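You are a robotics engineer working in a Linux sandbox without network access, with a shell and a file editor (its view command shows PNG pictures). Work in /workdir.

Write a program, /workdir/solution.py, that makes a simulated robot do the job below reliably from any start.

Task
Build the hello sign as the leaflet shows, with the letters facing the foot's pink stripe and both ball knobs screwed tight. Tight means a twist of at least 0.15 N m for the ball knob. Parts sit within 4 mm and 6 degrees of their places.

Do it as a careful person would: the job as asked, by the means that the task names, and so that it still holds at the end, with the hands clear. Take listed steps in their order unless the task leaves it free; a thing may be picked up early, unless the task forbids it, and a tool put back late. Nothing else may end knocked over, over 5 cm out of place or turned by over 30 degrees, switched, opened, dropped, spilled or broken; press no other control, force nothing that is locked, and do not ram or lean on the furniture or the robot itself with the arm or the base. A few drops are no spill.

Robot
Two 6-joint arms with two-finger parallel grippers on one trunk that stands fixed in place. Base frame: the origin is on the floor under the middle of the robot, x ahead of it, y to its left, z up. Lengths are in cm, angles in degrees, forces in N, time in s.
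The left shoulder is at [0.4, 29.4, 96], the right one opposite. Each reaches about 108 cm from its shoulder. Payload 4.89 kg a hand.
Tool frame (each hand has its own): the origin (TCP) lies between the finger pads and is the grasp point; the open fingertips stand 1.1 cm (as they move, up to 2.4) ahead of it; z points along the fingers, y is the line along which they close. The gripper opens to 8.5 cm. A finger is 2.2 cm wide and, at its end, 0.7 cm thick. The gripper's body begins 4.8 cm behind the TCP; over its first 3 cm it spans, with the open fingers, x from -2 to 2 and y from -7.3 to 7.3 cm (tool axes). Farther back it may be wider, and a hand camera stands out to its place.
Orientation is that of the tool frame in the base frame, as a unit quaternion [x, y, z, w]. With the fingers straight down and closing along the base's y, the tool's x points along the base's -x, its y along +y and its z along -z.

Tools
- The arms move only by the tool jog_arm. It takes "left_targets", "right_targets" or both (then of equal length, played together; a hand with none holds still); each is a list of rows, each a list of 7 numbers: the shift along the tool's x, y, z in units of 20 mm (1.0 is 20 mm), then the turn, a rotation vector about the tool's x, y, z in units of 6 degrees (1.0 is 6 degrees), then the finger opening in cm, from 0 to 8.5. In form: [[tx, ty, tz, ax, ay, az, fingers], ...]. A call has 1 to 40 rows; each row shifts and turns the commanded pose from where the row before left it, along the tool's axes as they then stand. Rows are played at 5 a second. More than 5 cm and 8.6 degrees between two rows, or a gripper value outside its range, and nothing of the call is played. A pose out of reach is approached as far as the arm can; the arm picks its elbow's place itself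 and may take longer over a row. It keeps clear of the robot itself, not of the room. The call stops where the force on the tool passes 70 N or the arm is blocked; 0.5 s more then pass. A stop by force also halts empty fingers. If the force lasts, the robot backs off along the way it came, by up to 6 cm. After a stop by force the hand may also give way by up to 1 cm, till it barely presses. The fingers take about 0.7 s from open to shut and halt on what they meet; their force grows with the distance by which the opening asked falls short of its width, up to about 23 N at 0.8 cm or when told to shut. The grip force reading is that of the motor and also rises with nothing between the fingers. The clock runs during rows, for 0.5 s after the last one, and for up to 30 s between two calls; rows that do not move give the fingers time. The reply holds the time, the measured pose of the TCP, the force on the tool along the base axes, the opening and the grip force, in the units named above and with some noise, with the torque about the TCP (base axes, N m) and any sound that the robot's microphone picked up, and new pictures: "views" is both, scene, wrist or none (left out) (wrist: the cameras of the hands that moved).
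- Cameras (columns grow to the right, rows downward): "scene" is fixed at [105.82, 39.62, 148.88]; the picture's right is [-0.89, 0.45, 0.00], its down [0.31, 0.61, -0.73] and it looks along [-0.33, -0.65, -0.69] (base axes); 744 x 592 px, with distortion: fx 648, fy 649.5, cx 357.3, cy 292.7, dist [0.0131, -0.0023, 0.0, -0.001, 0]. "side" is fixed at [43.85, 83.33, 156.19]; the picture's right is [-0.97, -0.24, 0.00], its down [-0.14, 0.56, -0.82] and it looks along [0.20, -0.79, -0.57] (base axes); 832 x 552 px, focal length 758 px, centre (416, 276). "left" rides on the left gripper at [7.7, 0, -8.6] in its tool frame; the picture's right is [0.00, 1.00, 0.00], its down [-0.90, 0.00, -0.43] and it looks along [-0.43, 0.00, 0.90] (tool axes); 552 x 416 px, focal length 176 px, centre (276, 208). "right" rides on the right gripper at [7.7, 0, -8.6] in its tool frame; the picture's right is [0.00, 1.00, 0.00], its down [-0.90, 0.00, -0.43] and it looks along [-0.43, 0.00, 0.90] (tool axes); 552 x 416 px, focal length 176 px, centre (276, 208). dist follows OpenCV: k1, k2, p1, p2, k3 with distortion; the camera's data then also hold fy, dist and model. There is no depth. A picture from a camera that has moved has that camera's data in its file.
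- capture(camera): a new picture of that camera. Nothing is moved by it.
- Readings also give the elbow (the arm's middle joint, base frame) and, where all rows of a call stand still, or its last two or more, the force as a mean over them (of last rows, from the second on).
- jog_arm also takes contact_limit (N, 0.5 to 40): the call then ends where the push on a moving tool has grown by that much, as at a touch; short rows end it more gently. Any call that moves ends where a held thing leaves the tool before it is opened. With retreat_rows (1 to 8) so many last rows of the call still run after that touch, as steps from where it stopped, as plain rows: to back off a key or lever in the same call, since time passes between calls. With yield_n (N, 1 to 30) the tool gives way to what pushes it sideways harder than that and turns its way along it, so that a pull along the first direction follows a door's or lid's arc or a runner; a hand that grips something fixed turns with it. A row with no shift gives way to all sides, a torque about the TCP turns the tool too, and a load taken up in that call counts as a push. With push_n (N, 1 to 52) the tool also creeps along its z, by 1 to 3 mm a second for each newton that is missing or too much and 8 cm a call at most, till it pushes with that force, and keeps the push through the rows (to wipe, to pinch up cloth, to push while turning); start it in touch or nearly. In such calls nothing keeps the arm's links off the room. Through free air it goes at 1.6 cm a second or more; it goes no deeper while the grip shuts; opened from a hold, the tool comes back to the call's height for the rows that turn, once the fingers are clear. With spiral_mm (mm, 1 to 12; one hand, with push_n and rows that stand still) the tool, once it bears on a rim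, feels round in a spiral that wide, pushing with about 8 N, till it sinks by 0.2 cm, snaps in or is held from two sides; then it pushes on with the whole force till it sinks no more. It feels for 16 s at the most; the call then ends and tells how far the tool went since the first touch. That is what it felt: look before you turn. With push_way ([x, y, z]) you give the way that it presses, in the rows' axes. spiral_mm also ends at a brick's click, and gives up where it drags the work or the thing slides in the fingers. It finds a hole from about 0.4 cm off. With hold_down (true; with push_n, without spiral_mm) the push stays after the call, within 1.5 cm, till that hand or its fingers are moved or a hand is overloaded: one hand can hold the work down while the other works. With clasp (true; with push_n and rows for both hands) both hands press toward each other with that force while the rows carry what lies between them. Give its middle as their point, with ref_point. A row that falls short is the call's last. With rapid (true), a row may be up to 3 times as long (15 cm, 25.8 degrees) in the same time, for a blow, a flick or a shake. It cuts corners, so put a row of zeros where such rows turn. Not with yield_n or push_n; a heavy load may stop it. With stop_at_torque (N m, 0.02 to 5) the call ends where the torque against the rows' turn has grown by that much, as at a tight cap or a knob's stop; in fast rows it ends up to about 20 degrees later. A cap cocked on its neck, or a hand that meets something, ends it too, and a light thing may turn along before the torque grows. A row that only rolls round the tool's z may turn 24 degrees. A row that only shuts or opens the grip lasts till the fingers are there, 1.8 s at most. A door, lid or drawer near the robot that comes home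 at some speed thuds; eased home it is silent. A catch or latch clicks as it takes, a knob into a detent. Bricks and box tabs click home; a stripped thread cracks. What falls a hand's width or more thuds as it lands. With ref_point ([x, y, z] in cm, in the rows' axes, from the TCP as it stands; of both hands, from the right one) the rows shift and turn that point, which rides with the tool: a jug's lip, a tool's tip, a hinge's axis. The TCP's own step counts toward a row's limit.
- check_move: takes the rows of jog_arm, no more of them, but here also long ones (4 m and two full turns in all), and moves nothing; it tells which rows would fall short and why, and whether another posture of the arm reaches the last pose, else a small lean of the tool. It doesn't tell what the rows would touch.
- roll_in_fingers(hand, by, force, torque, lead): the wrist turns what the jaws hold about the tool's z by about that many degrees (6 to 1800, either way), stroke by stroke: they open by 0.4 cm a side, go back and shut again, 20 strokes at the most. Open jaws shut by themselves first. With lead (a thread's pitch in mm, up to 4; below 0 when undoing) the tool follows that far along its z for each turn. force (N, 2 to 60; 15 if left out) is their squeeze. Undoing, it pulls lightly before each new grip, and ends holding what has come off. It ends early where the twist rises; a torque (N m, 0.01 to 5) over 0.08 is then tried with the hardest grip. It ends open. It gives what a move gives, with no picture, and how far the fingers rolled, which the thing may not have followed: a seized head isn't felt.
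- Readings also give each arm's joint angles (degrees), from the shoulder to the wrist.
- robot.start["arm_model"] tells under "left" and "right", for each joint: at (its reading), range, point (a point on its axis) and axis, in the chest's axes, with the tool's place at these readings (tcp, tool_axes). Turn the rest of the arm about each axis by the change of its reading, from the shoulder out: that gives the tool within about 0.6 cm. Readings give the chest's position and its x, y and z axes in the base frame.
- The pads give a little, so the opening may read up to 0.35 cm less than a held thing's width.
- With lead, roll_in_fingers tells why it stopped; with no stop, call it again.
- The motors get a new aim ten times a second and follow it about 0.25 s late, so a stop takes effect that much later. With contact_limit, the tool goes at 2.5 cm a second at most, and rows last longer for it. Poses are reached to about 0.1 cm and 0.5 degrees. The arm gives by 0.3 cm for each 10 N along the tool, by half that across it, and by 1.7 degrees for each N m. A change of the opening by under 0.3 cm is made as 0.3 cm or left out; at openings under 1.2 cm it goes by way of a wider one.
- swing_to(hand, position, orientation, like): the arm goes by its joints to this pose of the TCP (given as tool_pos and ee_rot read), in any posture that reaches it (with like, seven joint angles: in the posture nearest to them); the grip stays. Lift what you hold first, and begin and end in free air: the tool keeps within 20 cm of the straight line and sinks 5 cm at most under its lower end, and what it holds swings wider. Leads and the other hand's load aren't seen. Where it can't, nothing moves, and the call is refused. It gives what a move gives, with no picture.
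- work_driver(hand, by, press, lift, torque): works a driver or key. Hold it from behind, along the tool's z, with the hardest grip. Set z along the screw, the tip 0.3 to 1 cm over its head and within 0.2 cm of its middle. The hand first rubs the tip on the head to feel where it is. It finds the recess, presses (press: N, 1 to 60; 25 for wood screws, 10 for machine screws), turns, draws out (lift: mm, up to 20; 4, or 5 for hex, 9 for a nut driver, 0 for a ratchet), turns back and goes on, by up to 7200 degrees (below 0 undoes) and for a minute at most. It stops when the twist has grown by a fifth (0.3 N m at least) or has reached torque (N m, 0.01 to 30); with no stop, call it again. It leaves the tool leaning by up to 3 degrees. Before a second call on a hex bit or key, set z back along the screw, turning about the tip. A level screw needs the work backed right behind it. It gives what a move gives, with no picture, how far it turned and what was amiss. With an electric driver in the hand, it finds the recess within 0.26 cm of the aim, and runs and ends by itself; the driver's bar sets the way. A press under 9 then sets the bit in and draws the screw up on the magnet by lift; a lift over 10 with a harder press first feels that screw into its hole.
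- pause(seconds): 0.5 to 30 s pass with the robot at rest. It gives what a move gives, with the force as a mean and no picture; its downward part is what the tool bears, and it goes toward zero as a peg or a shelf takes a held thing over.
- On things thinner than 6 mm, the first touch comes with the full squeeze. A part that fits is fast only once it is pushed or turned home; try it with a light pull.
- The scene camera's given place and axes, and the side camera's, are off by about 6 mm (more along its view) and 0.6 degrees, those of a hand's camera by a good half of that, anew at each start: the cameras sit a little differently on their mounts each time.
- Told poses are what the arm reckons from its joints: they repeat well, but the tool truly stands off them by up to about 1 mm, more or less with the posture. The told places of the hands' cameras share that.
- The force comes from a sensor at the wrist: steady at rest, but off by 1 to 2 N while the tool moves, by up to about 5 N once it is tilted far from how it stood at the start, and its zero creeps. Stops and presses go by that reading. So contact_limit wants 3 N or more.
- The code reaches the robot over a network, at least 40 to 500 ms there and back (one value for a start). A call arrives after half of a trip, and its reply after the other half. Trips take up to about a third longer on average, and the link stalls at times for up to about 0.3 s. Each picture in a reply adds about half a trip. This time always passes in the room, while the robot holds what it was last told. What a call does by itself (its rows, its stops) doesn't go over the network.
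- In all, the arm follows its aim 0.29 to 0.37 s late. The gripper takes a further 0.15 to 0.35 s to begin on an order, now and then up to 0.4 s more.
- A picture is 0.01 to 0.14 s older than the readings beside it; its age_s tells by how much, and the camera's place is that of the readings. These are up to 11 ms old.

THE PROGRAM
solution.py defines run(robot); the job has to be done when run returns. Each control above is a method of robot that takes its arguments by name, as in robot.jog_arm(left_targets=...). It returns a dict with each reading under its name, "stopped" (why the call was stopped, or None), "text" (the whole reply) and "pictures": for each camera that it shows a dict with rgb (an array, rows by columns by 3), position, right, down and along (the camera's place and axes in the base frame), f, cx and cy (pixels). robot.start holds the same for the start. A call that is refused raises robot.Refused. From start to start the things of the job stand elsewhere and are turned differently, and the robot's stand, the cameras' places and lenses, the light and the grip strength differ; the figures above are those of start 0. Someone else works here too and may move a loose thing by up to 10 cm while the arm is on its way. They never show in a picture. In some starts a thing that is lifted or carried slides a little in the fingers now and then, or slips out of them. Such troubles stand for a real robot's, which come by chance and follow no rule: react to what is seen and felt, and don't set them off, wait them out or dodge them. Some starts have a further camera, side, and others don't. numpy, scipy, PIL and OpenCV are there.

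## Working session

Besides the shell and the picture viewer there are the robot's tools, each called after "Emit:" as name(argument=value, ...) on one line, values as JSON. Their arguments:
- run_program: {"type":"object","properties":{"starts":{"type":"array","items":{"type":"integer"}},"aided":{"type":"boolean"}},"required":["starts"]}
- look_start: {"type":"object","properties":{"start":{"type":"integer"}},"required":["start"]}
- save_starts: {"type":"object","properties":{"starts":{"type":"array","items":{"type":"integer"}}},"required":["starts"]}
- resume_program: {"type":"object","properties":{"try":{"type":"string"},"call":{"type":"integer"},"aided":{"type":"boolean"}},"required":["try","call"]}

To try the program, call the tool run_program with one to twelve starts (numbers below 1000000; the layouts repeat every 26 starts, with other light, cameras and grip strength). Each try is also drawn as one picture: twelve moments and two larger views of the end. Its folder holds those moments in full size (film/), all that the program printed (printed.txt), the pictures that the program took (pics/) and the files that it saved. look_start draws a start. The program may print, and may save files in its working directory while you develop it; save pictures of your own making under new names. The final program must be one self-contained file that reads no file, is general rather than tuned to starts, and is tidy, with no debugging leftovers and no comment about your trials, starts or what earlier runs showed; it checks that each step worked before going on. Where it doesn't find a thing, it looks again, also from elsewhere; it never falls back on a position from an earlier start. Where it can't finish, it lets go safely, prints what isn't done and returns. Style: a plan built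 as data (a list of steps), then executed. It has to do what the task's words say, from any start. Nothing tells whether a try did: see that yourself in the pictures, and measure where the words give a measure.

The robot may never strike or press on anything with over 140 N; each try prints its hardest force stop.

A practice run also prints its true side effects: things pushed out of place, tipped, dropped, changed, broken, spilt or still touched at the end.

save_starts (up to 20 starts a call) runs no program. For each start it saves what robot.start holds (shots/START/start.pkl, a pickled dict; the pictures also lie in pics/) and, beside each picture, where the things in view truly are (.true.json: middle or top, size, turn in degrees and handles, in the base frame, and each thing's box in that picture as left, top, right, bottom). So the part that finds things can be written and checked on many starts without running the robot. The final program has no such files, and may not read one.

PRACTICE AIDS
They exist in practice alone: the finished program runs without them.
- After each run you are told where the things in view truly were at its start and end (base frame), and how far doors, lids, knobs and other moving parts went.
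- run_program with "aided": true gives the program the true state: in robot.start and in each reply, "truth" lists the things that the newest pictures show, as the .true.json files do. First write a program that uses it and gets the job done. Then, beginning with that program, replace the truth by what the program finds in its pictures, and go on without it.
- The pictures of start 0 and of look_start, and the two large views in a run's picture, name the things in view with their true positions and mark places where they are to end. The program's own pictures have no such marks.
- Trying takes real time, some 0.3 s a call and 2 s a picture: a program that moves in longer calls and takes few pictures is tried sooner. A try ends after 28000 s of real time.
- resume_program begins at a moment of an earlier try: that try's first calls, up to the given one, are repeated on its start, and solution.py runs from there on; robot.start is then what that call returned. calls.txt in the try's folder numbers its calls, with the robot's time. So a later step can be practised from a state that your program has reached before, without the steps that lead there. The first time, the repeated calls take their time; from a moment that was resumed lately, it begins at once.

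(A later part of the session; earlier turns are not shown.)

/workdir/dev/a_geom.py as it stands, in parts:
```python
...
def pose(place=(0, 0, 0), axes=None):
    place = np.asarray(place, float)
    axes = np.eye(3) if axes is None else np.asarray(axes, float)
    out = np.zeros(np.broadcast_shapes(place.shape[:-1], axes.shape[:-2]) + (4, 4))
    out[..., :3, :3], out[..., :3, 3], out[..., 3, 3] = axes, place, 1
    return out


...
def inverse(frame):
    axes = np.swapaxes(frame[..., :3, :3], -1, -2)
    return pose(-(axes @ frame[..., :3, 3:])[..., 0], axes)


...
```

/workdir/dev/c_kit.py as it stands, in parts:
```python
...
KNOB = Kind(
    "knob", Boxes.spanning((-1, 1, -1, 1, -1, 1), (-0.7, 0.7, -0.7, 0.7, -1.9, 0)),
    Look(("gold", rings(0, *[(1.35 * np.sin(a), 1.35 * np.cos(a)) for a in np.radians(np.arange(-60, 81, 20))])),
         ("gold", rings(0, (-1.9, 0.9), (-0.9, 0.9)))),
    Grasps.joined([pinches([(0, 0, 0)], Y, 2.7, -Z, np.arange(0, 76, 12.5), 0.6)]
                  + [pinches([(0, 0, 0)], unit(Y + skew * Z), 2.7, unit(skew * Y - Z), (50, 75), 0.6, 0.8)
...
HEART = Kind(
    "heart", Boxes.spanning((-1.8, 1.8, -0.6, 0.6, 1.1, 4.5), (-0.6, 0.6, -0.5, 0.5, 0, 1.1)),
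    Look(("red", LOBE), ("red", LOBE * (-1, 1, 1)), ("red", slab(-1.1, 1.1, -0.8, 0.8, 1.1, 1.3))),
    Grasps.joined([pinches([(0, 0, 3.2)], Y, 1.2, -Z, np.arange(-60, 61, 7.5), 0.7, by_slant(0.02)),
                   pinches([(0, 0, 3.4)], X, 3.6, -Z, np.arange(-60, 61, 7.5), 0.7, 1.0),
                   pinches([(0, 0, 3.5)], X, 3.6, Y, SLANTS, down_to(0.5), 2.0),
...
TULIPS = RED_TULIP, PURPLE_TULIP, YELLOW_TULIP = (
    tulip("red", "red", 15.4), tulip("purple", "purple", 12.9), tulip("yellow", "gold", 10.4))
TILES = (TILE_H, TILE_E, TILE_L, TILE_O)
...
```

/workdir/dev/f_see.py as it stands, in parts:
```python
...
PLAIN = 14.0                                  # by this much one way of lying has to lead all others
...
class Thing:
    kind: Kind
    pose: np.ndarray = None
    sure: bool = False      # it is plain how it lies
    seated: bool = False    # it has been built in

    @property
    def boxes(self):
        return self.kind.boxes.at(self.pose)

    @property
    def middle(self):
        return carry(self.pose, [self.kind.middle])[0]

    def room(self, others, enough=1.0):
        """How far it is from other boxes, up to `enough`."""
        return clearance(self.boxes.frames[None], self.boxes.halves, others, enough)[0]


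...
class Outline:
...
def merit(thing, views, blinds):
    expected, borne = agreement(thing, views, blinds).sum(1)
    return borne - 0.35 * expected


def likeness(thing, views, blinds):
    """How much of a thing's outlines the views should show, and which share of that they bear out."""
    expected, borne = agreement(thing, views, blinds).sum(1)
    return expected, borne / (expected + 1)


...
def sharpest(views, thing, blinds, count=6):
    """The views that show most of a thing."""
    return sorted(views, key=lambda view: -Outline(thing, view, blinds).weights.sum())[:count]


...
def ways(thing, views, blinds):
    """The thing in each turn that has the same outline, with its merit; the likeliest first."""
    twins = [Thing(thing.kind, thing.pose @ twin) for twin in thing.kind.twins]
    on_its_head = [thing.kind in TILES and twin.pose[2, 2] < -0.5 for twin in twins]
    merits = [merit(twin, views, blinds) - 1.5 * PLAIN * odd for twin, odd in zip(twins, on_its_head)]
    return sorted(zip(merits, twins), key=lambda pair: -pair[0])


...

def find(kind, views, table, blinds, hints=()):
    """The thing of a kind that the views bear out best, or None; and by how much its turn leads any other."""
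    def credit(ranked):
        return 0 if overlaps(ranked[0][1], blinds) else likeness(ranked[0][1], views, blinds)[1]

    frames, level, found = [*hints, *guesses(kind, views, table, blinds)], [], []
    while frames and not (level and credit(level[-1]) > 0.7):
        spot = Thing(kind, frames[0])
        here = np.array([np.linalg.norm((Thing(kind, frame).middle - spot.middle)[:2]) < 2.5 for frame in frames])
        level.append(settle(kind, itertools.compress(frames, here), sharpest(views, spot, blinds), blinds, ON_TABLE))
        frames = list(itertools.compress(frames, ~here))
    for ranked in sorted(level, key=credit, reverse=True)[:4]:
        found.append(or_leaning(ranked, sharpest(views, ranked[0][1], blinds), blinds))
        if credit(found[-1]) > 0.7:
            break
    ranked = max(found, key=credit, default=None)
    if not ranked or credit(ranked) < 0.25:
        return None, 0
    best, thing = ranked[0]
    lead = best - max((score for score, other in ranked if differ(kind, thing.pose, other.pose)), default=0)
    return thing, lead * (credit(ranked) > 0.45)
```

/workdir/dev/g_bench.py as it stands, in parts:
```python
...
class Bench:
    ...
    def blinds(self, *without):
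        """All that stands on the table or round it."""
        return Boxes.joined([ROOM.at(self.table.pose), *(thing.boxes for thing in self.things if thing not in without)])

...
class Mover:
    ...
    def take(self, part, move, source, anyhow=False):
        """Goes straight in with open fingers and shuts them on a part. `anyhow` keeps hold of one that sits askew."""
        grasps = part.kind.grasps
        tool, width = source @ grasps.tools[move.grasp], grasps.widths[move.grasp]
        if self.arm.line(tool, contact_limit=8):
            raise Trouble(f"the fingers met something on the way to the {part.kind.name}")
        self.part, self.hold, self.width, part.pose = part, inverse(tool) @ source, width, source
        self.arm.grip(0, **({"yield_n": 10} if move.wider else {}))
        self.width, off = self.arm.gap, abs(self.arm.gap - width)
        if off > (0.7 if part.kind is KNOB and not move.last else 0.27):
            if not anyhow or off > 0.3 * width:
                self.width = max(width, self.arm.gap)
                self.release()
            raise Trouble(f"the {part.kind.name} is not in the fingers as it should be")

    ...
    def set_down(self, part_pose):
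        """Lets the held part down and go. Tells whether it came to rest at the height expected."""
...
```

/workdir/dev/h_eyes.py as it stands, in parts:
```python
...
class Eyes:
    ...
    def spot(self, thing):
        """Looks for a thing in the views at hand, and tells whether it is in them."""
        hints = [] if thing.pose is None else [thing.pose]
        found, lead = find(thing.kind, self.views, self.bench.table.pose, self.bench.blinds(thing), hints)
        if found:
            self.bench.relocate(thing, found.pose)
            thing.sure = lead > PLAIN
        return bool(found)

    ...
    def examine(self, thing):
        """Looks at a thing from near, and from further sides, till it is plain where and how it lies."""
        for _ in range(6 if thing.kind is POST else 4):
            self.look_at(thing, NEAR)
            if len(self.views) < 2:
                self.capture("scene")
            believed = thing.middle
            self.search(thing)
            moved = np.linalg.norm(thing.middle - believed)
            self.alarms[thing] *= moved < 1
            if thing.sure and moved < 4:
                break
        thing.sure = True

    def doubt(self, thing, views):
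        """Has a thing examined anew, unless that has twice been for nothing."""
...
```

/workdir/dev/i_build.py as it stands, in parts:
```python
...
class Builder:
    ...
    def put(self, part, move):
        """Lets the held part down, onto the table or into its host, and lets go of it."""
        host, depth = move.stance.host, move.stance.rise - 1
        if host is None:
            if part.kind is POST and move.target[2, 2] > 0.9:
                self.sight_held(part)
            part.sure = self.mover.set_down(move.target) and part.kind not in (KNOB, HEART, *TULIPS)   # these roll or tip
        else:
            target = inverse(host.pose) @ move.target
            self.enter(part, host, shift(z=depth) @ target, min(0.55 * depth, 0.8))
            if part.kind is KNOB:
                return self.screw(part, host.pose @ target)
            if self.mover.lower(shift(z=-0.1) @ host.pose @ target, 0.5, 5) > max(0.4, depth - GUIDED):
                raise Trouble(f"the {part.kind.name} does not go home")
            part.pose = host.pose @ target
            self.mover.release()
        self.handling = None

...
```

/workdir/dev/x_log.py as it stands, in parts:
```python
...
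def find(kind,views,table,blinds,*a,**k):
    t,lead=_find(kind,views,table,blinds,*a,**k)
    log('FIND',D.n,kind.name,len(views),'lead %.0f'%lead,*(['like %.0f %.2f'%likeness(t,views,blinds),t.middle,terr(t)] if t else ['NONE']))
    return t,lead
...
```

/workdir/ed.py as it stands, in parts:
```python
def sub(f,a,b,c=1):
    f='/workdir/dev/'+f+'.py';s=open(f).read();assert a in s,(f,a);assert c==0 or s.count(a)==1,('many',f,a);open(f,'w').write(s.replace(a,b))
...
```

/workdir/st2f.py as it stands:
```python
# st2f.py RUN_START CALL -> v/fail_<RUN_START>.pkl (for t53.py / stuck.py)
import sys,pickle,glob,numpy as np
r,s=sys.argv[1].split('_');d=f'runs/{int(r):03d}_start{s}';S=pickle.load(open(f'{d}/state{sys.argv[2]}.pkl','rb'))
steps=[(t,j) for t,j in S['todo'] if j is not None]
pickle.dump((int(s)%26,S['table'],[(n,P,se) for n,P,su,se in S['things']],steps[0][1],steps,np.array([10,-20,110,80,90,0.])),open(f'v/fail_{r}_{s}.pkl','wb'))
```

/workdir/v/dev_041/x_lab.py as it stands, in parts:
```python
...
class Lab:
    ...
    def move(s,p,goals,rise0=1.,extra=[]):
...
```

```bash
cd /workdir && cp -r dev v/dev_042 && python3 - <<'E'
from ed import *
sub('f_see','''    sure: bool = False      # it is plain how it lies
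    seated: bool = False    # it has been built in
''','''    sure: bool = False      # it need not be examined
    guessed: bool = False   # it could not be seen which way round it is
    handled: bool = False   # it has been in the fingers
    seated: bool = False    # it has been built in
''')
sub('f_see','''    on_its_head = [thing.kind in TILES and twin.pose[2, 2] < -0.5 for twin in twins]
    merits = [merit(twin, views, blinds) - 1.5 * PLAIN * odd for twin, odd in zip(twins, on_its_head)]
    return sorted(zip(merits, twins), key=lambda pair: -pair[0])
''','''    return sorted(((merit(twin, views, blinds), twin) for twin in twins), key=lambda way: -way[0])
''')
sub('f_see','''def find(kind, views, table, blinds, hints=()):
    """The thing of a kind that the views bear out best, or None; and by how much its turn leads any other."""
''','''def find(kind, views, table, blinds, hints=(), upright=False):
    """The thing of a kind that the views bear out best, or None; and by how much its turn leads any other.

    An `upright` thing is taken to stand on its head only if that is plain to see.
    """
''')
sub('f_see','''    best, thing = ranked[0]
    lead = best''','''    ranked = [(score - 1.5 * PLAIN * (upright and way.pose[2, 2] < -0.5), way) for score, way in ranked]
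    best, thing = max(ranked, key=lambda way: way[0])
    lead = best''')
sub('f_see','''    return thing, lead * (credit(ranked) > 0.45)''','''    return thing, lead * (likeness(thing, sharpest(views, thing, blinds), blinds)[1] > 0.45)''') if 0 else None
sub('h_eyes','''        found, lead = find(thing.kind, self.views, self.bench.table.pose, self.bench.blinds(thing), hints)
''','''        found, lead = find(thing.kind, self.views, self.bench.table.pose, self.bench.blinds(thing), hints,
                           upright=thing.kind in TILES and not thing.handled)
''')
sub('h_eyes','''                break
        thing.sure = True
''','''                break
        thing.sure, thing.guessed = True, not thing.sure
''')
sub('g_bench','''        self.part, self.hold, self.width, part.pose = part, inverse(tool) @ source, width, source
''','''        self.part, self.hold, self.width = part, inverse(tool) @ source, width
        part.pose, part.handled = source, True
''')
sub('i_build','''            part.sure = self.mover.set_down(move.target) and part.kind not in (KNOB, HEART, *TULIPS)   # these roll or tip
''','''            steady = part.kind not in (KNOB, HEART, *TULIPS)
            part.sure = self.mover.set_down(move.target) and steady and not part.guessed
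''')
E
grep -n "Thing(.*,.*,.*)" dev/[a-i]_*.py lib.py mock.py mkr.py dev/x_resume.py st2f.py mkcases.py | grep -v "Thing([a-zA-Z.]*, [^,]*)" | head -20; cat mkr.py dev/x_resume.py
```

```text
dev/f_see.py:270:    return Thing(TABLE, to_table_end(edge, along, views, 0.4 * gains))
dev/f_see.py:323:    tries = [Thing(LEAFLET, table @ shift(x, 27)) for x in (36, 39, 42, 45)]
dev/i_build.py:255:        wanted = Thing(part.kind, options(errand, *blockers)[0].target)
lib.py:51:def things_of(c):return [Thing(KINDS[n],P,True,s) for n,P,s in c['things']]
lib.py:68:        b=Bench(Thing(TABLE,T));b.things=[Thing(KINDS[k],P) for k,P in things if k!='leaflet' or 1];b.unknown=NOTHING
mock.py:39:    e.bench.things=[Thing(KINDS[n],P,True) for n,P in W[e.arm.robot.i][1]];e.bench.unknown=NOTHING;e.arm.robot.world=e.bench
mkr.py:13:    b.bench.things=[Thing(KINDS[k],P,s,z) for k,P,s,z in S['things']];b.bench.unknown=NOTHING;b.bench.idle_arm=Boxes(*S['idle'])
dev/x_resume.py:10:    b.bench.things=[Thing(KINDS[k],P,s,z) for k,P,s,z in S['things']];b.bench.unknown=NOTHING;b.bench.idle_arm=Boxes(*S['idle'])
import sys,glob,pickle,base64,os
run=glob.glob(f'/workdir/runs/{int(sys.argv[1]):03d}_start{sys.argv[2]}')[0];S=pickle.load(open(f'{run}/state{sys.argv[3]}.pkl','rb'))
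st=pickle.load(open(run+'/start.pkl','rb'));S['model']=st['arm_model']
open('dev/x_resume.py','w').write('''
import base64
S=pickle.loads(base64.b64decode(%r))
KINDS={k.name:k for k in (*PARTS,FOOT,BLOCK,HOLDER,LEAFLET)}
find_table=lambda v:Thing(TABLE,S['table'])
first_views=lambda *a:None
@wrap(Builder,'__init__')
def w_resume(old,b,robot,plan):
    robot.start=dict(robot.start,arm_model=S['model']);old(b,robot,plan);D.n=%s
    b.bench.things=[Thing(KINDS[k],P,s,z) for k,P,s,z in S['things']];b.bench.unknown=NOTHING;b.bench.idle_arm=Boxes(*S['idle'])
    for k,e in S['errors'].items():b.eyes.cameras[k].error=e
    left=list(plan);b.todo=[]
    for title,i in S['todo'][::-1]:
        s=next(s for s in left[::-1] if s.title==title);left.remove(s);b.todo.insert(0,s)
        if i is not None:b.part_for[s]=b.bench.things[i]
'''%(base64.b64encode(pickle.dumps(S)),sys.argv[3]))
os.system('./mkd.sh x_log.py x_resume.py '+' '.join(sys.argv[4:]));print(os.path.basename(run))

import base64
S=pickle.loads(base64.b64decode(b'gASV7S4AAAAAAAB9lCiMBXRhYmxllIwWbnVtcHkuX2NvcmUubXVsdGlhcnJheZSMDF9yZWNvbnN0cnVjdJSTlIwFbnVtcHmUjAduZGFycmF5lJOUSwCFlEMBYpSHlFKUKEsBSwRLBIaUaAWMBWR0eXBllJOUjAJmOJSJiIeUUpQoSwOMATyUTk5OSv////9K/////0sAdJRiiUOAvfBS7P//7z+PRNagNb4xv8qJuIwPt6a+a0Q00jhkUECema6fNb4xP3vOUuz//+8/woRojLQGur461C2cSyxNwLoIlw+ruqY+1c4T+OoFuj6fzf/////vP7GUhA79f1JAAAAAAAAAAAAAAAAAAAAAAAAAAAAAAAAAAAAAAAAA8D+UdJRijAZ0aGluZ3OUXZQoKIwHbGVhZmxldJRoBGgHSwCFlGgJh5RSlChLAUsESwSGlGgRiUOAaraKnGf97z9pp4G3D8aZv5Zwk9V6af0+xGpgZ4ICWkDsDNHAD8aZP6++pZxn/e8/0fVZTjQR9L6xCV9WG7JBwNVdLQTL5fy+d0/KQxfN9D7Vw7D////vPzkDlmADgFJAAAAAAAAAAAAAAAAAAAAAAAAAAAAAAAAAAAAAAAAA8D+UdJRiiYl0lCiMBGZvb3SUaARoB0sAhZRoCYeUUpQoSwFLBEsEhpRoEYlDgLdBCqYpyJ2/J90F2oj87z++hLbxwbeovhGXWgnAG1VAHM0F2oj8778XCg6mKcidv7x5rv7d4bO+8PE77h8ONMAgHgBcuzu0vrWfK8MDjac+wd3/////7z9rFbvq/n9SQAAAAAAAAAAAAAAAAAAAAAAAAAAAAAAAAAAAAAAAAPA/lHSUYmgCjAZzY2FsYXKUk5RoDowCYjGUiYiHlFKUKEsDjAF8lE5OTkr/////Sv////9LAHSUYkMBAZSGlFKUiXSUKIwJcmVkIHR1bGlwlGgEaAdLAIWUaAmHlFKUKEsBSwRLBIaUaBGJQ4Bq1fr+9urQP20YFLqa3O6/5INNTk6akL4d2r4wfS5SQPYFFLqa3O4/dd36/vbq0D+xK22az+OwvrzpG66NbUXAvenic+RisT4NMZt3mItdPhzt/////+8/Rj6X62SmUkAAAAAAAAAAAAAAAAAAAAAAAAAAAAAAAAAAAAAAAADwP5R0lGJoMIl0lCiMDHB1cnBsZSB0dWxpcJRoBGgHSwCFlGgJh5RSlChLAUsESwSGlGgRiUOA7KGg+b23yD82bEmizmXvvxJ+ZNpAcZa+/iL7dKr4UUACWUmizmXvP9LEoPm9t8g/4nnvbcx+sb4u8tUZ+8JCwHpiYxHcP7I+sH11xB0Dgb7q6v/////vP9O4av1kplJAAAAAA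AAAAAAAAAAAAAAAAAAAAAAAAAAAAAAAAAAA8D+UdJRiaDCJdJQojAx5ZWxsb3cgdHVsaXCUaARoB0sAhZRoCYeUUpQoSwFLBEsEhpRoEYlDgBEbmMk39u0/tVZdzdJ51r8Jn+wACjeZvtXVrtZX0lFAtTRdzdJ51j9YEpjJN/btP2YR92h8T7C+4hIBgoPqP8DzHnyar0KnPrRxbC+bHao+5uz/////7z/2lzwVZaZSQAAAAAAAAAAAAAAAAAAAAAAAAAAAAAAAAAAAAAAAAPA/lHSUYmgwiXSUKIwLdHVsaXAgYmxvY2uUaARoB0sAhZRoCYeUUpQoSwFLBEsEhpRoEYlDgDEtwljdMbw/XTN+DyrO7z9Xh057NoFvvmdfiIhfEFJAOzJ+DyrO779sMMJY3TG8P83UvKEsIZE+TsphDVsrRMBPHqLth3WRPtrhiahtOGA+yf7/////7z/qR96O/n9SQAAAAAAAAAAAAAAAAAAAAAAAAAAAAAAAAAAAAAAAAPA/lHSUYmgwiXSUKIwLdGlsZSBob2xkZXKUaARoB0sAhZRoCYeUUpQoSwFLBEsEhpRoEYlDgG4efcn+/+8/ijJ5OA+fUb+Rac/uljOYvi+aQC5qolRA50lfOA+fUT9yDn3J/v/vP+efZbIfG7G+aCqGzlVU8D8m8nbjbEaYPtTx55V0GbE+cev/////7z9BSPs5/39SQAAAAAAAAAAAAAAAAAAAAAAAAAAAAAAAAAAAAAAAAPA/lHSUYmgwiXSUKIwFaGVhcnSUaARoB0sAhZRoCYeUUpQoSwFLBEsEhpRoEYlDgFUN//Vw3ra/3G0Icj/f779p7X00ZT5/vrsmaf7mSVJAn1wIcj/f7z/H3/71cN62v5e94CIY7rC+XRy+Q6hESMAWb5cBHLCwPnWLDYqVqIu+2+3/////7z/CYFPSZAZTQAAAAAAAAAAAAAAAAAAAAAAAAAAAAAAAAAAAAAAAAPA/lHSUYmgwiXSUKIwIbGV0dGVyIEiUaARoB0sAhZRoCYeUUpQoSwFLBEsEhpRoEYlDgFEhqLqWt+s/xkKFgSj83z+wIMGMD7emvhJRpwFb41JAiGCFgSj8378t8ae6lrfrP6pDaoy0Brq+tFnqNMyvIMA9eTSlNluJvkvxG6EOOLw+n83/////7z98fNEJmPlSQAAAAAAAAAAAAAAAAAAAAAAAAAAAAAAAAAAAAAAAAPA/lHSUYoiJdJQojAhsZXR0ZXIgRZRoBGgHSwCFlGgJh5RSlChLAUsESwSGlGgRiUOAGpR247aD4L9yJdlhyWjrv4nH+/bAepy+kJTsyNayUkDsIdlhyWjrP3CBduO2g+C/hM+7Br/Qr75pD8Dd638uwKeH9+8C56M+v+OaZb6drL4I7f/////vP92MD4yY+VJAAAAAAAAAAAAAAAAAAAAAAAAAAAAAAAAAAAAAAAAA8D+UdJRiaDCJdJQojAhsZXR0ZXIgTJRoBGgHSwCFlGgJh5RSlChLAUsESwSGlGgRiUOA0j3fNULn5z9CXJOfbEblv7kaiMqcKqO+rXXdAiA5UkDaTZOfbEblP6pE3zVC5+c/fY8wNIqPqb77Adt8VwUkQIPtCmqXT68+jw7d6/xmiT4P8P/////vP2vpBuuY+VJAAAAAAAAAAAAAAAAAAAAAAAAAAAAAAAAAAAAAAAAA8D+UdJRiaDCJdJQojAhsZXR0ZXIgT5RoBGgHSwCFlGgJh5RSlChLAUsESwSGlGgRiUOAFR5E75u767/weC7zNO7fv1eKyZz6ZJq+mAdFVmpNUkDDgi7zNO7fP8IMRO+bu+u/3MbKX9xHr757w/LMTb44wFJBFxYLrYA+4Ibc1szYsL7/7f/////vP6my/WaY+VJAAAAAAAAAAAAAAAAAAAAAAAAAAAAAAAAAAAAAAAAA8D+UdJRiaDCJdJQoaHJoBGgHSwCFlGgJh5RSlChLAUsESwSGlGgRiUOA3b4D3cYV4793C2qFkK/pPxojJIqtYJ2+0QCn7ZeIVEDb+mmFkK/pv5TDA93GFeO/u1B076jTrb56SKyuDRqVv/DUIV3ZWbC+apLDVXj+h76+7v/////vP1um69OYOVNAAAAAAAAAAAAAAAAAAAAAAAAAAAAAAAAAAAAAAAAA8D+UdJRiaDCJdJQojARwb3N0lGgEaAdLAIWUaAmHlFKUKEsBSwRLBIaUaBGJQ4B8arIEqfvvPxyHJcFnnKq+AMNwX9qpoL8Cm1hVIyRZQJx2c1/aqaC/uPF6ewCour65R7IEqfvvv6j95pOqbDnAgGnRMZzcqD6MyP/////vP9ohf6I+E7u+nl/ZGMvMUkAAAAAAAAAAAAAAAAAAAAAAAAAAAAAAAAAAAAAAAADwP5R0lGKIiXSUK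GiJaARoB0sAhZRoCYeUUpQoSwFLBEsEhpRoEYlDgEAdJuXJ/e+/NWbzAOMlnb7lqgMdlsqXv/kIz8OHcFhArLoBHZbKl79e7bCsmauwvo8PJuXJ/e8/SCFAmjOHKsCr2pRWe7CevlTr/////+8/X45qPRt/sD7ZycDry8xSQAAAAAAAAAAAAAAAAAAAAAAAAAAAAAAAAAAAAAAAAPA/lHSUYmgwiXSUKIwEcmFpbJRoBGgHSwCFlGgJh5RSlChLAUsESwSGlGgRiUOANnI23zUYyb9YnFvlBWHvv3iblaRzT5y+VkH2wh+mV0ARklvlBWHvP2AvNt81GMm/KMpVCE49sL73U+/MdB1BwJBbHyLREq0+6myULn4/pL5l7P/////vP/5EqDBlplJAAAAAAAAAAAAAAAAAAAAAAAAAAAAAAAAAAAAAAAAA8D+UdJRiaDCJdJQojARrbm9ilGgEaAdLAIWUaAmHlFKUKEsBSwRLBIaUaBGJQ4ANyxx19P7PP2Bc8hfbl9C/SD58okna7b/TRyolJF1VQEjuRJGoLbE/T9+9dODn7j8C6lPgHQfQv4pvdlfei0PAnidDwd3o7j9R9IdH9w+hPvRkHTN6kNA/IgTgDmXWUkAAAAAAAAAAAAAAAAAAAAAAAAAAAAAAAAAAAAAAAADwP5R0lGJoMIl0lChooGgEaAdLAIWUaAmHlFKUKEsBSwRLBIaUaBGJQ4CKRRHaZmfOvyBiCiYea9m/sCnePQRe7D/VU4dISjJVQHyN+5uZULo/EoY1SDFe7b8JGZO7ZY3Yv7LPAbmZhUvAHuWdjt3o7j/Df7o3UYGtviRoI617kNA/Nbdw0WTWUkAAAAAAAAAAAAAAAAAAAAAAAAAAAAAAAAAAAAAAAADwP5R0lGKIiXSUZYwGZXJyb3JzlH2UKIwFcmlnaHSUaARoB0sAhZRoCYeUUpQoSwFLBoWUaBGJQzB/PZr29OLfv6b/EBy5R+C/PfUlFy5nyD9XmS76O49cP3B4d4bZRBQ//7BaZAywUT+UdJRijAVzY2VuZZRoBGgHSwCFlGgJh5RSlChLAUsGhZRoEYlDMEAxK5h/jWY/sKg6tGyPhj8MZyfqbCLYv0JvjuVbWnw/FLb5YC25Kz88qcsN33Mxv5R0lGJ1jARpZGxllGgEaAdLAIWUaAmHlFKUKEsBSyhLBEsEh5RoEYlCABQAAAAAAAAAAPA/AAAAAAAAAAAAAAAAAAAAAKz1aVBsSBFAAAAAAAAAAAAAAAAAAADwPwAAAAAAAAAARA2UASMNOUAAAAAAAAAAAAAAAAAAAAAAAAAAAAAA8D+4GreE6vdaQAAAAAAAAAAAAAAAAAAAAAAAAAAAAAAAAAAAAAAAAPA/AAAAAAAA8D8AAAAAAAAAAAAAAAAAAAAAYH+1ydi75b8AAAAAAAAAAAAAAAAAAPA/AAAAAAAAAADIxwBFLCQ2QAAAAAAAAAAAAAAAAAAAAAAAAAAAAADwP1yuKV4osVxAAAAAAAAAAAAAAAAAAAAAAAAAAAAAAAAAAAAAAAAA8D8AAAAAAADwPwAAAAAAAAAAAAAAAAAAAACCVdeCYrcWwAAAAAAAAAAAAAAAAAAA8D8AAAAAAAAAAEyCbYg1OzNAAAAAAAAAAAAAAAAAAAAAAAAAAAAAAPA/AEKcN2ZqXkAAAAAAAAAAAAAAAAAAAAAAAAAAAAAAAAAAAAAAAADwPwAAAAAAAPA/AAAAAAAAAAAAAAAAAAAAAIz9O/akWyXAAAAAAAAAAAAAAAAAAADwPwAAAAAAAAAAzzzayz5SMEAAAAAAAAAAAAAAAAAAAAAAAAAAAAAA8D/SaocI0hFgQAAAAAAAAAAAAAAAAAAAAAAAAAAAAAAAAAAAAAAAAPA/AAAAAAAA8D8AAAAAAAAAAAAAAAAAAAAAKCmsaPUyLMAAAAAAAAAAAAAAAAAAAPA/AAAAAAAAAAC3cRhexjI2QAAAAAAAAAAAAAAAAAAAAAAAAAAAAADwP9JqhwjSEWBAAAAAAAAAAAAAAAAAAAAAAAAAAAAAAAAAAAAAAAAA8D8AAAAAAADwPwAAAAAAAAAAAAAAAAAAAADHKGj4v0QxwAAAAAAAAAAAAAAAAAAA8D8AAAAAAAAAAKwT0mGtpDtAAAAAAAAAAAAAAAAAAAAAAAAAAAAAAPA/0mqHCNIRYEAAAAAAAAAAAAAAAAAAAAAAAAAAAAAAAAAAAAAAAADwPwAAAAAAAPA/AAAAAAAAAAAAAAAAAAAAADrjtvkNlCTAAAAAAAAAAAAAAAAAAADwPwAAAAAAAAAAJG1uHJO0P0AAAAAAAAAAAAAAAAAAAAAAAAAAAAAA8D/lm9a+Yj9gQAAAAAAAAAAAAAAAAAAAAAAAAAAAAAAAAAAAAAAAA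PA/AAAAAAAA8D8AAAAAAAAAAAAAAAAAAAAAFNocXq26FMAAAAAAAAAAAAAAAAAAAPA/AAAAAAAAAADp5nzSvFZBQAAAAAAAAAAAAAAAAAAAAAAAAAAAAADwPxOtk+a5YGBAAAAAAAAAAAAAAAAAAAAAAAAAAAAAAAAAAAAAAAAA8D8AAAAAAADwPwAAAAAAAAAAAAAAAAAAAAAAbfsysk+zvwAAAAAAAAAAAAAAAAAA8D8AAAAAAAAAAEGXwhYw00JAAAAAAAAAAAAAAAAAAAAAAAAAAAAAAPA/QL5QDhGCYEAAAAAAAAAAAAAAAAAAAAAAAAAAAAAAAAAAAAAAAADwPwAAAAAAAPA/AAAAAAAAAAAAAAAAAAAAAEjXTF6duBBAAAAAAAAAAAAAAAAAAADwPwAAAAAAAAAA31SnzzoQREAAAAAAAAAAAAAAAAAAAAAAAAAAAAAA8D+QTG6v2Z1gQAAAAAAAAAAAAAAAAAAAAAAAAAAAAAAAAAAAAAAAAPA/AAAAAAAA8D8AAAAAAAAAAAAAAAAAAAAAIc6ywjzfIEAAAAAAAAAAAAAAAAAAAPA/AAAAAAAAAAB9EoyIRU1FQAAAAAAAAAAAAAAAAAAAAAAAAAAAAADwP+Hai1CiuWBAAAAAAAAAAAAAAAAAAAAAAAAAAAAAAAAAAAAAAAAA8D8AAAAAAADwPwAAAAAAAAAAAAAAAAAAAADFJrE6RogoQAAAAAAAAAAAAAAAAAAA8D8AAAAAAAAAAL5WwPubakZAAAAAAAAAAAAAAAAAAAAAAAAAAAAAAPA/w6dZrqPSYEAAAAAAAAAAAAAAAAAAAAAAAAAAAAAAAAAAAAAAAADwPwAAAAAAAPA/AAAAAAAAAAAAAAAAAAAAALW/V9mnGDBAAAAAAAAAAAAAAAAAAADwPwAAAAAAAAAAAJv0bvKHR0AAAAAAAAAAAAAAAAAAAAAAAAAAAAAA8D+ldCcMpetgQAAAAAAAAAAAAAAAAAAAAAAAAAAAAAAAAAAAAAAAAPA/AAAAAAAA8D8AAAAAAAAAAAAAAAAAAAAAHde1B7PEM0AAAAAAAAAAAAAAAAAAAPA/AAAAAAAAAAASN5NeXmBEQAAAAAAAAAAAAAAAAAAAAAAAAAAAAADwP6V0Jwyl62BAAAAAAAAAAAAAAAAAAAAAAAAAAAAAAAAAAAAAAAAA8D8AAAAAAADwPwAAAAAAAAAAAAAAAAAAAADoGgPrkME0QAAAAAAAAAAAAAAAAAAA8D8AAAAAAAAAAOAPiX81ikFAAAAAAAAAAAAAAAAAAAAAAAAAAAAAAPA/y4SXpMHrYEAAAAAAAAAAAAAAAAAAAAAAAAAAAAAAAAAAAAAAAADwPwAAAAAAAPA/AAAAAAAAAAAAAAAAAAAAAPO10AaVNjhAAAAAAAAAAAAAAAAAAADwPwAAAAAAAAAABfhrOsGLQkAAAAAAAAAAAAAAAAAAAAAAAAAAAAAA8D+AZLdziOtgQAAAAAAAAAAAAAAAAAAAAAAAAAAAAAAAAAAAAAAAAPA/AAAAAAAA8D8AAAAAAAAAAAAAAAAAAAAA/1CeIpmrO0AAAAAAAAAAAAAAAAAAAPA/AAAAAAAAAAAr4E71TI1DQAAAAAAAAAAAAAAAAAAAAAAAAAAAAADwPzRE10JP62BAAAAAAAAAAAAAAAAAAAAAAAAAAAAAAAAAAAAAAAAA8D8AAAAAAADwPwAAAAAAAAAAAAAAAAAAAACvnNEweyA/QAAAAAAAAAAAAAAAAAAA8D8AAAAAAAAAAGkSf7Pkj0RAAAAAAAAAAAAAAAAAAAAAAAAAAAAAAPA/936gI0kuYUAAAAAAAAAAAAAAAAAAAAAAAAAAAAAAAAAAAAAAAADwPwAAAAAAAPA/AAAAAAAAAAAAAAAAAAAAAAn2JevAID9AAAAAAAAAAAAAAAAAAADwPwAAAAAAAAAA+Ayw6b+NREAAAAAAAAAAAAAAAAAAAAAAAAAAAAAA8D8ub7POr6RgQAAAAAAAAAAAAAAAAAAAAAAAAAAAAAAAAAAAAAAAAPA/AAAAAAAA8D8AAAAAAAAAAAAAAAAAAAAAex8byAEhP0AAAAAAAAAAAAAAAAAAAPA/AAAAAAAAAABCW35pwYtEQAAAAAAAAAAAAAAAAAAAAAAAAAAAAADwP2dslQ6wJGBAAAAAAAAAAAAAAAAAAAAAAAAAAAAAAAAAAAAAAAAA8D8AAAAAAADwPwAAAAAAAAAAAAAAAAAAAACQ/tJtMiE/QAAAAAAAAAAAAAAAAAAA8D8AAAAAAAAAAPkVWYlCikRAAAAAAAAAAAAAAAAAAAAAAAAAAAAAAPA/pNT9fGCJX0AAAAAAAAAAAAAAAAAAAAAAAAAAAAAAAAAAAAAAAADwPwAAAAAAA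PA/AAAAAAAAAAAAAAAAAAAAAPpsRooE3SlAAAAAAAAAAAAAAAAAAADwPwAAAAAAAAAADcxYRiEQPkAAAAAAAAAAAAAAAAAAAAAAAAAAAAAA8D8AAAAAAABYQAAAAAAAAAAAAAAAAAAAAAAAAAAAAAAAAAAAAAAAAPA/AAAAAAAA8D8AAAAAAAAAAAAAAAAAAAAArFcsCklrIEAAAAAAAAAAAAAAAAAAAPA/AAAAAAAAAAAzfD+UjVA7QAAAAAAAAAAAAAAAAAAAAAAAAAAAAADwP1TEz2m6oFlAAAAAAAAAAAAAAAAAAAAAAAAAAAAAAAAAAAAAAAAA8D8AAAAAAADwPwAAAAAAAAAAAAAAAAAAAAB2CUkoNuYLQAAAAAAAAAAAAAAAAAAA8D8AAAAAAAAAAFssJuL5kDhAAAAAAAAAAAAAAAAAAAAAAAAAAAAAAPA/qIif03RBW0AAAAAAAAAAAAAAAAAAAAAAAAAAAAAAAAAAAAAAAADwPwAAAAAAAPA/AAAAAAAAAAAAAAAAAAAAAIyXPrBvwfO/AAAAAAAAAAAAAAAAAADwPwAAAAAAAAAAgdwMMGbRNUAAAAAAAAAAAAAAAAAAAAAAAAAAAAAA8D/8TG89L+JcQAAAAAAAAAAAAAAAAAAAAAAAAAAAAAAAAAAAAAAAAPA/AAAAAAAA8D8AAAAAAAAAAAAAAAAAAAAAf9BD7NLTF8AAAAAAAAAAAAAAAAAAAPA/AAAAAAAAAACojPN90hEzQAAAAAAAAAAAAAAAAAAAAAAAAAAAAADwP1ARP6fpgl5AAAAAAAAAAAAAAAAAAAAAAAAAAAAAAAAAAAAAAAAA8D8AAAAAAADwPwAAAAAAAAAAAAAAAAAAAACM/Tv2pFslwAAAAAAAAAAAAAAAAAAA8D8AAAAAAAAAAM882ss+UjBAAAAAAAAAAAAAAAAAAAAAAAAAAAAAAPA/0mqHCNIRYEAAAAAAAAAAAAAAAAAAAAAAAAAAAAAAAAAAAAAAAADwP6vSv3o55uK/gOOOjqHS6b8AdVxKPTcwP8eZduIvbEFAQ/lj95XS6b8xX/h9LubiP1NjGxsD6G+/XGkH4XAnQ0AD6c80z4xoP2Pol3HKemS/rbGAB/D/77+Kpj4F5/1bQAAAAAAAAAAAAAAAAAAAAAAAAAAAAAAAAAAAAAAAAPA/q9K/ejnm4r+A446OodLpvwB1XEo9NzA/JlJXUtFrO0BD+WP3ldLpvzFf+H0u5uI/U2MbGwPob7+lUFb27d5FQAPpzzTPjGg/Y+iXccp6ZL+tsYAH8P/vv9Li5DFu/FtAAAAAAAAAAAAAAAAAAAAAAAAAAAAAAAAAAAAAAAAA8D+r0r96Oebiv4Djjo6h0um/AHVcSj03MD8ty7HqkohBQEP5Y/eV0um/MV/4fS7m4j9TYxsbA+hvv+b8g0PwEkNAA+nPNM+MaD9j6Jdxynpkv62xgAfw/++/ap82A78iXEAAAAAAAAAAAAAAAAAAAAAAAAAAAAAAAAAAAAAAAADwP6vSv3o55uK/gOOOjqHS6b8AdVxKPTcwPwkN9Jv4MjtAQ/lj95XS6b8xX/h9LubiP1NjGxsD6G+/ZtO0WAH0RUAD6c80z4xoP2Pol3HKemS/rbGAB/D/779Y+MqoLyFcQAAAAAAAAAAAAAAAAAAAAAAAAAAAAAAAAAAAAAAAAPA/q9K/ejnm4r+A446OodLpvwB1XEo9NzA/IF/f0QzoQUBD+WP3ldLpvzFf+H0u5uI/U2MbGwPob7/Ym8xiFc5CQAPpzzTPjGg/Y+iXccp6ZL+tsYAH8P/vv79nTTt+rFxAAAAAAAAAAAAAAAAAAAAAAAAAAAAAAAAAAAAAAAAA8D+r0r96Oebiv4Djjo6h0um/AHVcSj03MD/Ii0QTv3M6QEP5Y/eV0um/MV/4fS7m4j9TYxsbA+hvv+U5OwMBO0ZAA+nPNM+MaD9j6Jdxynpkv62xgAfw/++/lE+OGqOqXEAAAAAAAAAAAAAAAAAAAAAAAAAAAAAAAAAAAAAAAADwP7FNqhs/z+m/rNK/ejnm4r/Nt6Mtp3CavzxxTZtXQkJA6ggFi73i4j9F+WP3ldLpv1aBeQngJpc/anjwsFCNQkBwPq5pOIGhvwXpzzTPjGg/lRUmjSz77z/yLeLUnl1dQAAAAAAAAAAAAAAAAAAAAAAAAAAAAAAAAAAAAAAAAPA/S5Iv/1/P6b+s0r96Oebiv7uIfvH97pk/kN9U0M++OUA0U409w+TiP0X5Y/eV0um/0MH/pctbjr8S4dCWh35GQL2q/75m5J0/BenPNM+MaD+iNFfYePzvPzSIXgZ8W11AAAAAAAAAAAAAAAAAAAAAAAAAAAAAAAAAAAAAAAAA8D+r0r96Oebiv4Djjo6h0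um/AHVcSj03MD9qID5d2CE/QEP5Y/eV0um/MV/4fS7m4j9TYxsbA+hvv3+Y9o0ohURAA+nPNM+MaD9j6Jdxynpkv62xgAfw/++/6FGyI3n6XEAAAAAAAAAAAAAAAAAAAAAAAAAAAAAAAAAAAAAAAADwP6vSv3o55uK/gOOOjqHS6b8AdVxKPTcwPwyfL1+mIT9AQ/lj95XS6b8xX/h9LubiP1NjGxsD6G+/HXUzBLKGREAD6c80z4xoP2Pol3HKemS/rbGAB/D/77/rvcXHx79dQAAAAAAAAAAAAAAAAAAAAAAAAAAAAAAAAAAAAAAAAPA/q9K/ejnm4r+A446OodLpvwB1XEo9NzA/UwVYGnQhP0BD+WP3ldLpvzFf+H0u5uI/U2MbGwPob7+kK42nPYhEQAPpzzTPjGg/Y+iXccp6ZL+tsYAH8P/vv2x1J8sthl5AAAAAAAAAAAAAAAAAAAAAAAAAAAAAAAAAAAAAAAAA8D+r0r96Oebiv4Djjo6h0um/AHVcSj03MD/wAkI309VAQEP5Y/eV0um/MV/4fS7m4j9TYxsbA+hvv5XihnzqQ0ZAA+nPNM+MaD9j6Jdxynpkv62xgAfw/++/621W+41IXkAAAAAAAAAAAAAAAAAAAAAAAAAAAAAAAAAAAAAAAADwP6vSv3o55uK/gOOOjqHS6b8AdVxKPTcwP9CPIApgHTtAQ/lj95XS6b8xX/h9LubiP1NjGxsD6G+/dUAIYoTJQUAD6c80z4xoP2Pol3HKemS/rbGAB/D/77/l9R72rlpeQAAAAAAAAAAAAAAAAAAAAAAAAAAAAAAAAAAAAAAAAPA/lHSUYmgEaAdLAIWUaAmHlFKUKEsBSyhLA4aUaBGJQsADAAAAAAAAAAAbQAAAAAAAABtAAAAAAAAAG0AAAAAAAAAbQAAAAAAAABtAAAAAAAAAG0AAAAAAAAAbQAAAAAAAABtAAAAAAAAAG0AAAAAAAAAbQAAAAAAAABtAAAAAAAAAG0AzMzMzMzMZQDMzMzMzMxlAMzMzMzMzGUAzMzMzMzMZQDMzMzMzMxlAMzMzMzMzGUB7FK5H4XoYQHsUrkfhehhAexSuR+F6GEB7FK5H4XoYQHsUrkfhehhAexSuR+F6GEB7FK5H4XoYQHsUrkfhehhAexSuR+F6GEB7FK5H4XoYQHsUrkfhehhAexSuR+F6GEB7FK5H4XoYQHsUrkfhehhAexSuR+F6GEB7FK5H4XoYQHsUrkfhehhAexSuR+F6GEB7FK5H4XoYQHsUrkfhehhAexSuR+F6GEDsUbgehesQQOxRuB6F6xBA7FG4HoXrEEDsUbgehesQQOxRuB6F6xBA7FG4HoXrEEDsUbgehesQQOxRuB6F6xBA7FG4HoXrEEDsUbgehesQQOxRuB6F6xBA7FG4HoXrEEAzMzMzMzMQQDMzMzMzMxBAMzMzMzMzEEAzMzMzMzMQQDMzMzMzMxBAMzMzMzMzEEAzMzMzMzMQQDMzMzMzMxBAMzMzMzMzEEAzMzMzMzMQQDMzMzMzMxBAMzMzMzMzEEBnZmZmZmYXQGdmZmZmZhdAZ2ZmZmZmF0BnZmZmZmYXQGdmZmZmZhdAZ2ZmZmZmF0BnZmZmZmYXQGdmZmZmZhdAZ2ZmZmZmF0BnZmZmZmYXQGdmZmZmZhdAZ2ZmZmZmF0BnZmZmZmYXQGdmZmZmZhdAZ2ZmZmZmF0BnZmZmZmYXQGdmZmZmZhdAZ2ZmZmZmF0A0MzMzMzPzP87MzMzMzNw/mpmZmZmZ/z80MzMzMzPzP87MzMzMzNw/mpmZmZmZ/z/NzMzMzMzsPzMzMzMzM+c/mpmZmZmZ/T/NzMzMzMzsPzMzMzMzM+c/mpmZmZmZ/T8AAAAAAAD4P2ZmZmZmZvo/0czMzMzM7D8AAAAAAAD4P2ZmZmZmZvo/0czMzMzM7D9mZmZmZmbmPwAAAAAAAPg/J1pPMqy7B0BmZmZmZmbmPwAAAAAAAPg/J1pPMqy7B0BmZmZmZmYAQMzMzMzMzBdAAx8ro8FT/T/NzMzMzMwAQAAAAAAAABpAMjMzMzMz/z/NzMzMzMwOQAAAAAAAABBAMzMzMzMzCUBmZmZmZmb2P2dmZmZmZv4/zczMzMzMAECamZmZmZkJQGdmZmZmZvY/AQAAAAAAAkCUdJRihpSMBHRvZG+UXZQojBVwbHVnIGluIHRoZSBsZWZ0IHBvc3SUSw6GlIwWcGx1ZyBpbiB0aGUgcmlnaHQgcG9zdJRLDYaUjBVzbGlkZSBpbiB0aGUgbGV0dGVyIE+USwuGlIwVc2xpZGUgaW4gdGhlIGxldHRlciBMlEsKhpSMFXNsaWRlIGluIHRoZSBsZXR0ZXIgTJRLDIaUjBVzbGlkZSBpbiB0aGUgbGV0dGVyI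EWUSwmGlIwVc2xpZGUgaW4gdGhlIGxldHRlciBIlEsIhpSME3B1dCBvbiB0aGUgdG9wIHJhaWyUSw+GlIwWc2NyZXcgb24gdGhlIGxlZnQga25vYpRLEIaUjBdzY3JldyBvbiB0aGUgcmlnaHQga25vYpRLEYaUjBFwbHVnIGluIHRoZSBoZWFydJRLB4aUjBhwbHVnIGluIHRoZSB5ZWxsb3cgdHVsaXCUSwSGlIwVcGx1ZyBpbiB0aGUgcmVkIHR1bGlwlEsChpSMGHBsdWcgaW4gdGhlIHB1cnBsZSB0dWxpcJRLA4aUjBJkcmF3IHRoZSBoYW5kIGJhY2uUToaUZYwEc2lkZZRosYwFbW9kZWyUfZQojARsZWZ0lH2UKIwCYXSUXZQoR0A3q4UeuFHsR0AwrhR64UeuRwAAAAAAAAAAR0BV7XCj1wo9R0BaE9cKPXCkR0BWhHrhR64UR0A3uFHrhR64ZYwFcmFuZ2WUXZQoXZQoR8BlQAAAAAAAR0BlQAAAAAAAZV2UKEfAV8AAAAAAAEdAXAAAAAAAAGVdlChHAAAAAAAAAABHAAAAAAAAAABlXZQoR0AAAAAAAAAAR0BkgAAAAAAAZV2UKEfAUIAAAAAAAEdAcRAAAAAAAGVdlChHwGVAAAAAAABHQGVAAAAAAABlXZQoR8Bl4AAAAAAAR0Bl4AAAAAAAZWWMBXBvaW50lF2UKF2UKEdAGAAAAAAAAEdARQAAAAAAAEcAAAAAAAAAAGVdlChHP91wo9cKPXFHQD1cKPXCj1xHAAAAAAAAAABlXZQoRz/dcKPXCj1xR0A9XCj1wo9cRwAAAAAAAAAAZV2UKEdAMOPXCj1wpEdAQjrhR64Ue0dARFrhR64Ue2VdlChHQEnVwo9cKPZHQDU4UeuFHrhHQD74UeuFHrhlXZQoR0BHSPXCj1wpR0AjKPXCj1wpR0A++FHrhR64ZV2UKEdAS9wo9cKPXEdAFlwo9cKPXEdANPMzMzMzM2VljARheGlzlF2UKF2UKEcAAAAAAAAAAEcAAAAAAAAAAEe/8AAAAAAAAGVdlChHP9myLQ5WBBlHP+1PDYRNATtHAAAAAAAAAABlXZQoRwAAAAAAAAAARwAAAAAAAAAARwAAAAAAAAAAZV2UKEc/2bItDlYEGUc/7U8NhE0BO0cAAAAAAAAAAGVdlChHv9myLQ5WBBlHv+1PDYRNATtHAAAAAAAAAABlXZQoRz/tTw2ETQE7R7/Zsi0OVgQZR79Yk3S8an76ZV2UKEc/TX2/SH/Lkke/W9pRGc4HX0c/8AAAAAAAAGVljAZzbGlkZXOUXZQoiYmJiYmJiWWMA3RjcJRdlChHQEva4UeuFHtHQBZwo9cKPXFHQBsAAAAAAABljAl0b29sX2F4ZXOUXZQoXZQoR7/wAAAAAAAAR79KNuLrHEMtRz9Nfb9If8uSZV2UKEe/Sjbi6xxDLUc/8AAAAAAAAEc/W9pRGc4HX2VdlChHv019v0h/y5JHP1vaURnOB19Hv/AAAAAAAABlZXWMBXJpZ2h0lH2UKGjyXZQoR8A1AAAAAAAAR8A6aPXCj1wpRwAAAAAAAAAAR0BeS4UeuFHsR0BXseuFHrhSR0BWgAAAAAAAR8A0/XCj1wo9ZWj0XZQoXZQoR8BlQAAAAAAAR0BlQAAAAAAAZV2UKEfAV8AAAAAAAEdAXAAAAAAAAGVdlChHAAAAAAAAAABHAAAAAAAAAABlXZQoR0AAAAAAAAAAR0BkgAAAAAAAZV2UKEfAUIAAAAAAAEdAcRAAAAAAAGVdlChHwGVAAAAAAABHQGVAAAAAAABlXZQoR8Bl4AAAAAAAR0Bl4AAAAAAAZWVo/V2UKF2UKEdAGAAAAAAAAEfARQAAAAAAAEcAAAAAAAAAAGVdlChHQCXmZmZmZmZHwD0euFHrhR9HAAAAAAAAAABlXZQoR0Al5mZmZmZmR8A9HrhR64UfRwAAAAAAAAAAZV2UKEfAJszMzMzMzUfAQUj1wo9cKUdAQweuFHrhSGVdlChHQDkR64UeuFJHwEhI9cKPXClHQEFnrhR64UhlXZQoR0A9nrhR64UfR8BCXCj1wo9cR0BBZ64UeuFIZV2UKEdAQ3rhR64Ue0fARCZmZmZmZkdAOM9cKPXCj2VlagYBAABdlChdlChHAAAAAAAAAABHAAAAAAAAAABHP/AAAAAAAABlXZQoRz/W8AaNuLrHRz/t4A0bcXWORwAAAAAAAAAAZV2UKEcAAAAAAAAAAEcAAAAAAAAAAEcAAAAAAAAAAGVdlChHP9bwBo24usdHP+3gDRtxdY5HAAAAAAAAAABlXZQoR7/W8AaNuLrHR7/t4A0bcXWORwAAAAAAAAAAZV2UKEe/7eANG3F1jkc/1vAGjbi6x0e/K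jbi6xxDLWVdlChHPxo24uscQy1Hvxo24uscQy1Hv/AAAAAAAABlZWoPAQAAXZQoiYmJiYmJiWVqEQEAAF2UKEdAQ3rhR64Ue0fARCZmZmZmZkdAJTMzMzMzM2VqEwEAAF2UKF2UKEe/8AAAAAAAAEc/M6kqMFUyYUe/Gjbi6xxDLWVdlChHPzOpKjBVMmFHP/AAAAAAAABHvxo24uscQy1lXZQoRz8aNuLrHEMtR78aNuLrHEMtR7/wAAAAAAAAZWV1dXUu'))
KINDS={k.name:k for k in (*PARTS,FOOT,BLOCK,HOLDER,LEAFLET)}
find_table=lambda v:Thing(TABLE,S['table'])
first_views=lambda *a:None
@wrap(Builder,'__init__')
def w_resume(old,b,robot,plan):
    robot.start=dict(robot.start,arm_model=S['model']);old(b,robot,plan);D.n=76
    b.bench.things=[Thing(KINDS[k],P,s,z) for k,P,s,z in S['things']];b.bench.unknown=NOTHING;b.bench.idle_arm=Boxes(*S['idle'])
    for k,e in S['errors'].items():b.eyes.cameras[k].error=e
    left=list(plan);b.todo=[]
    for title,i in S['todo'][::-1]:
        s=next(s for s in left[::-1] if s.title==title);left.remove(s);b.todo.insert(0,s)
        if i is not None:b.part_for[s]=b.bench.things[i]
```

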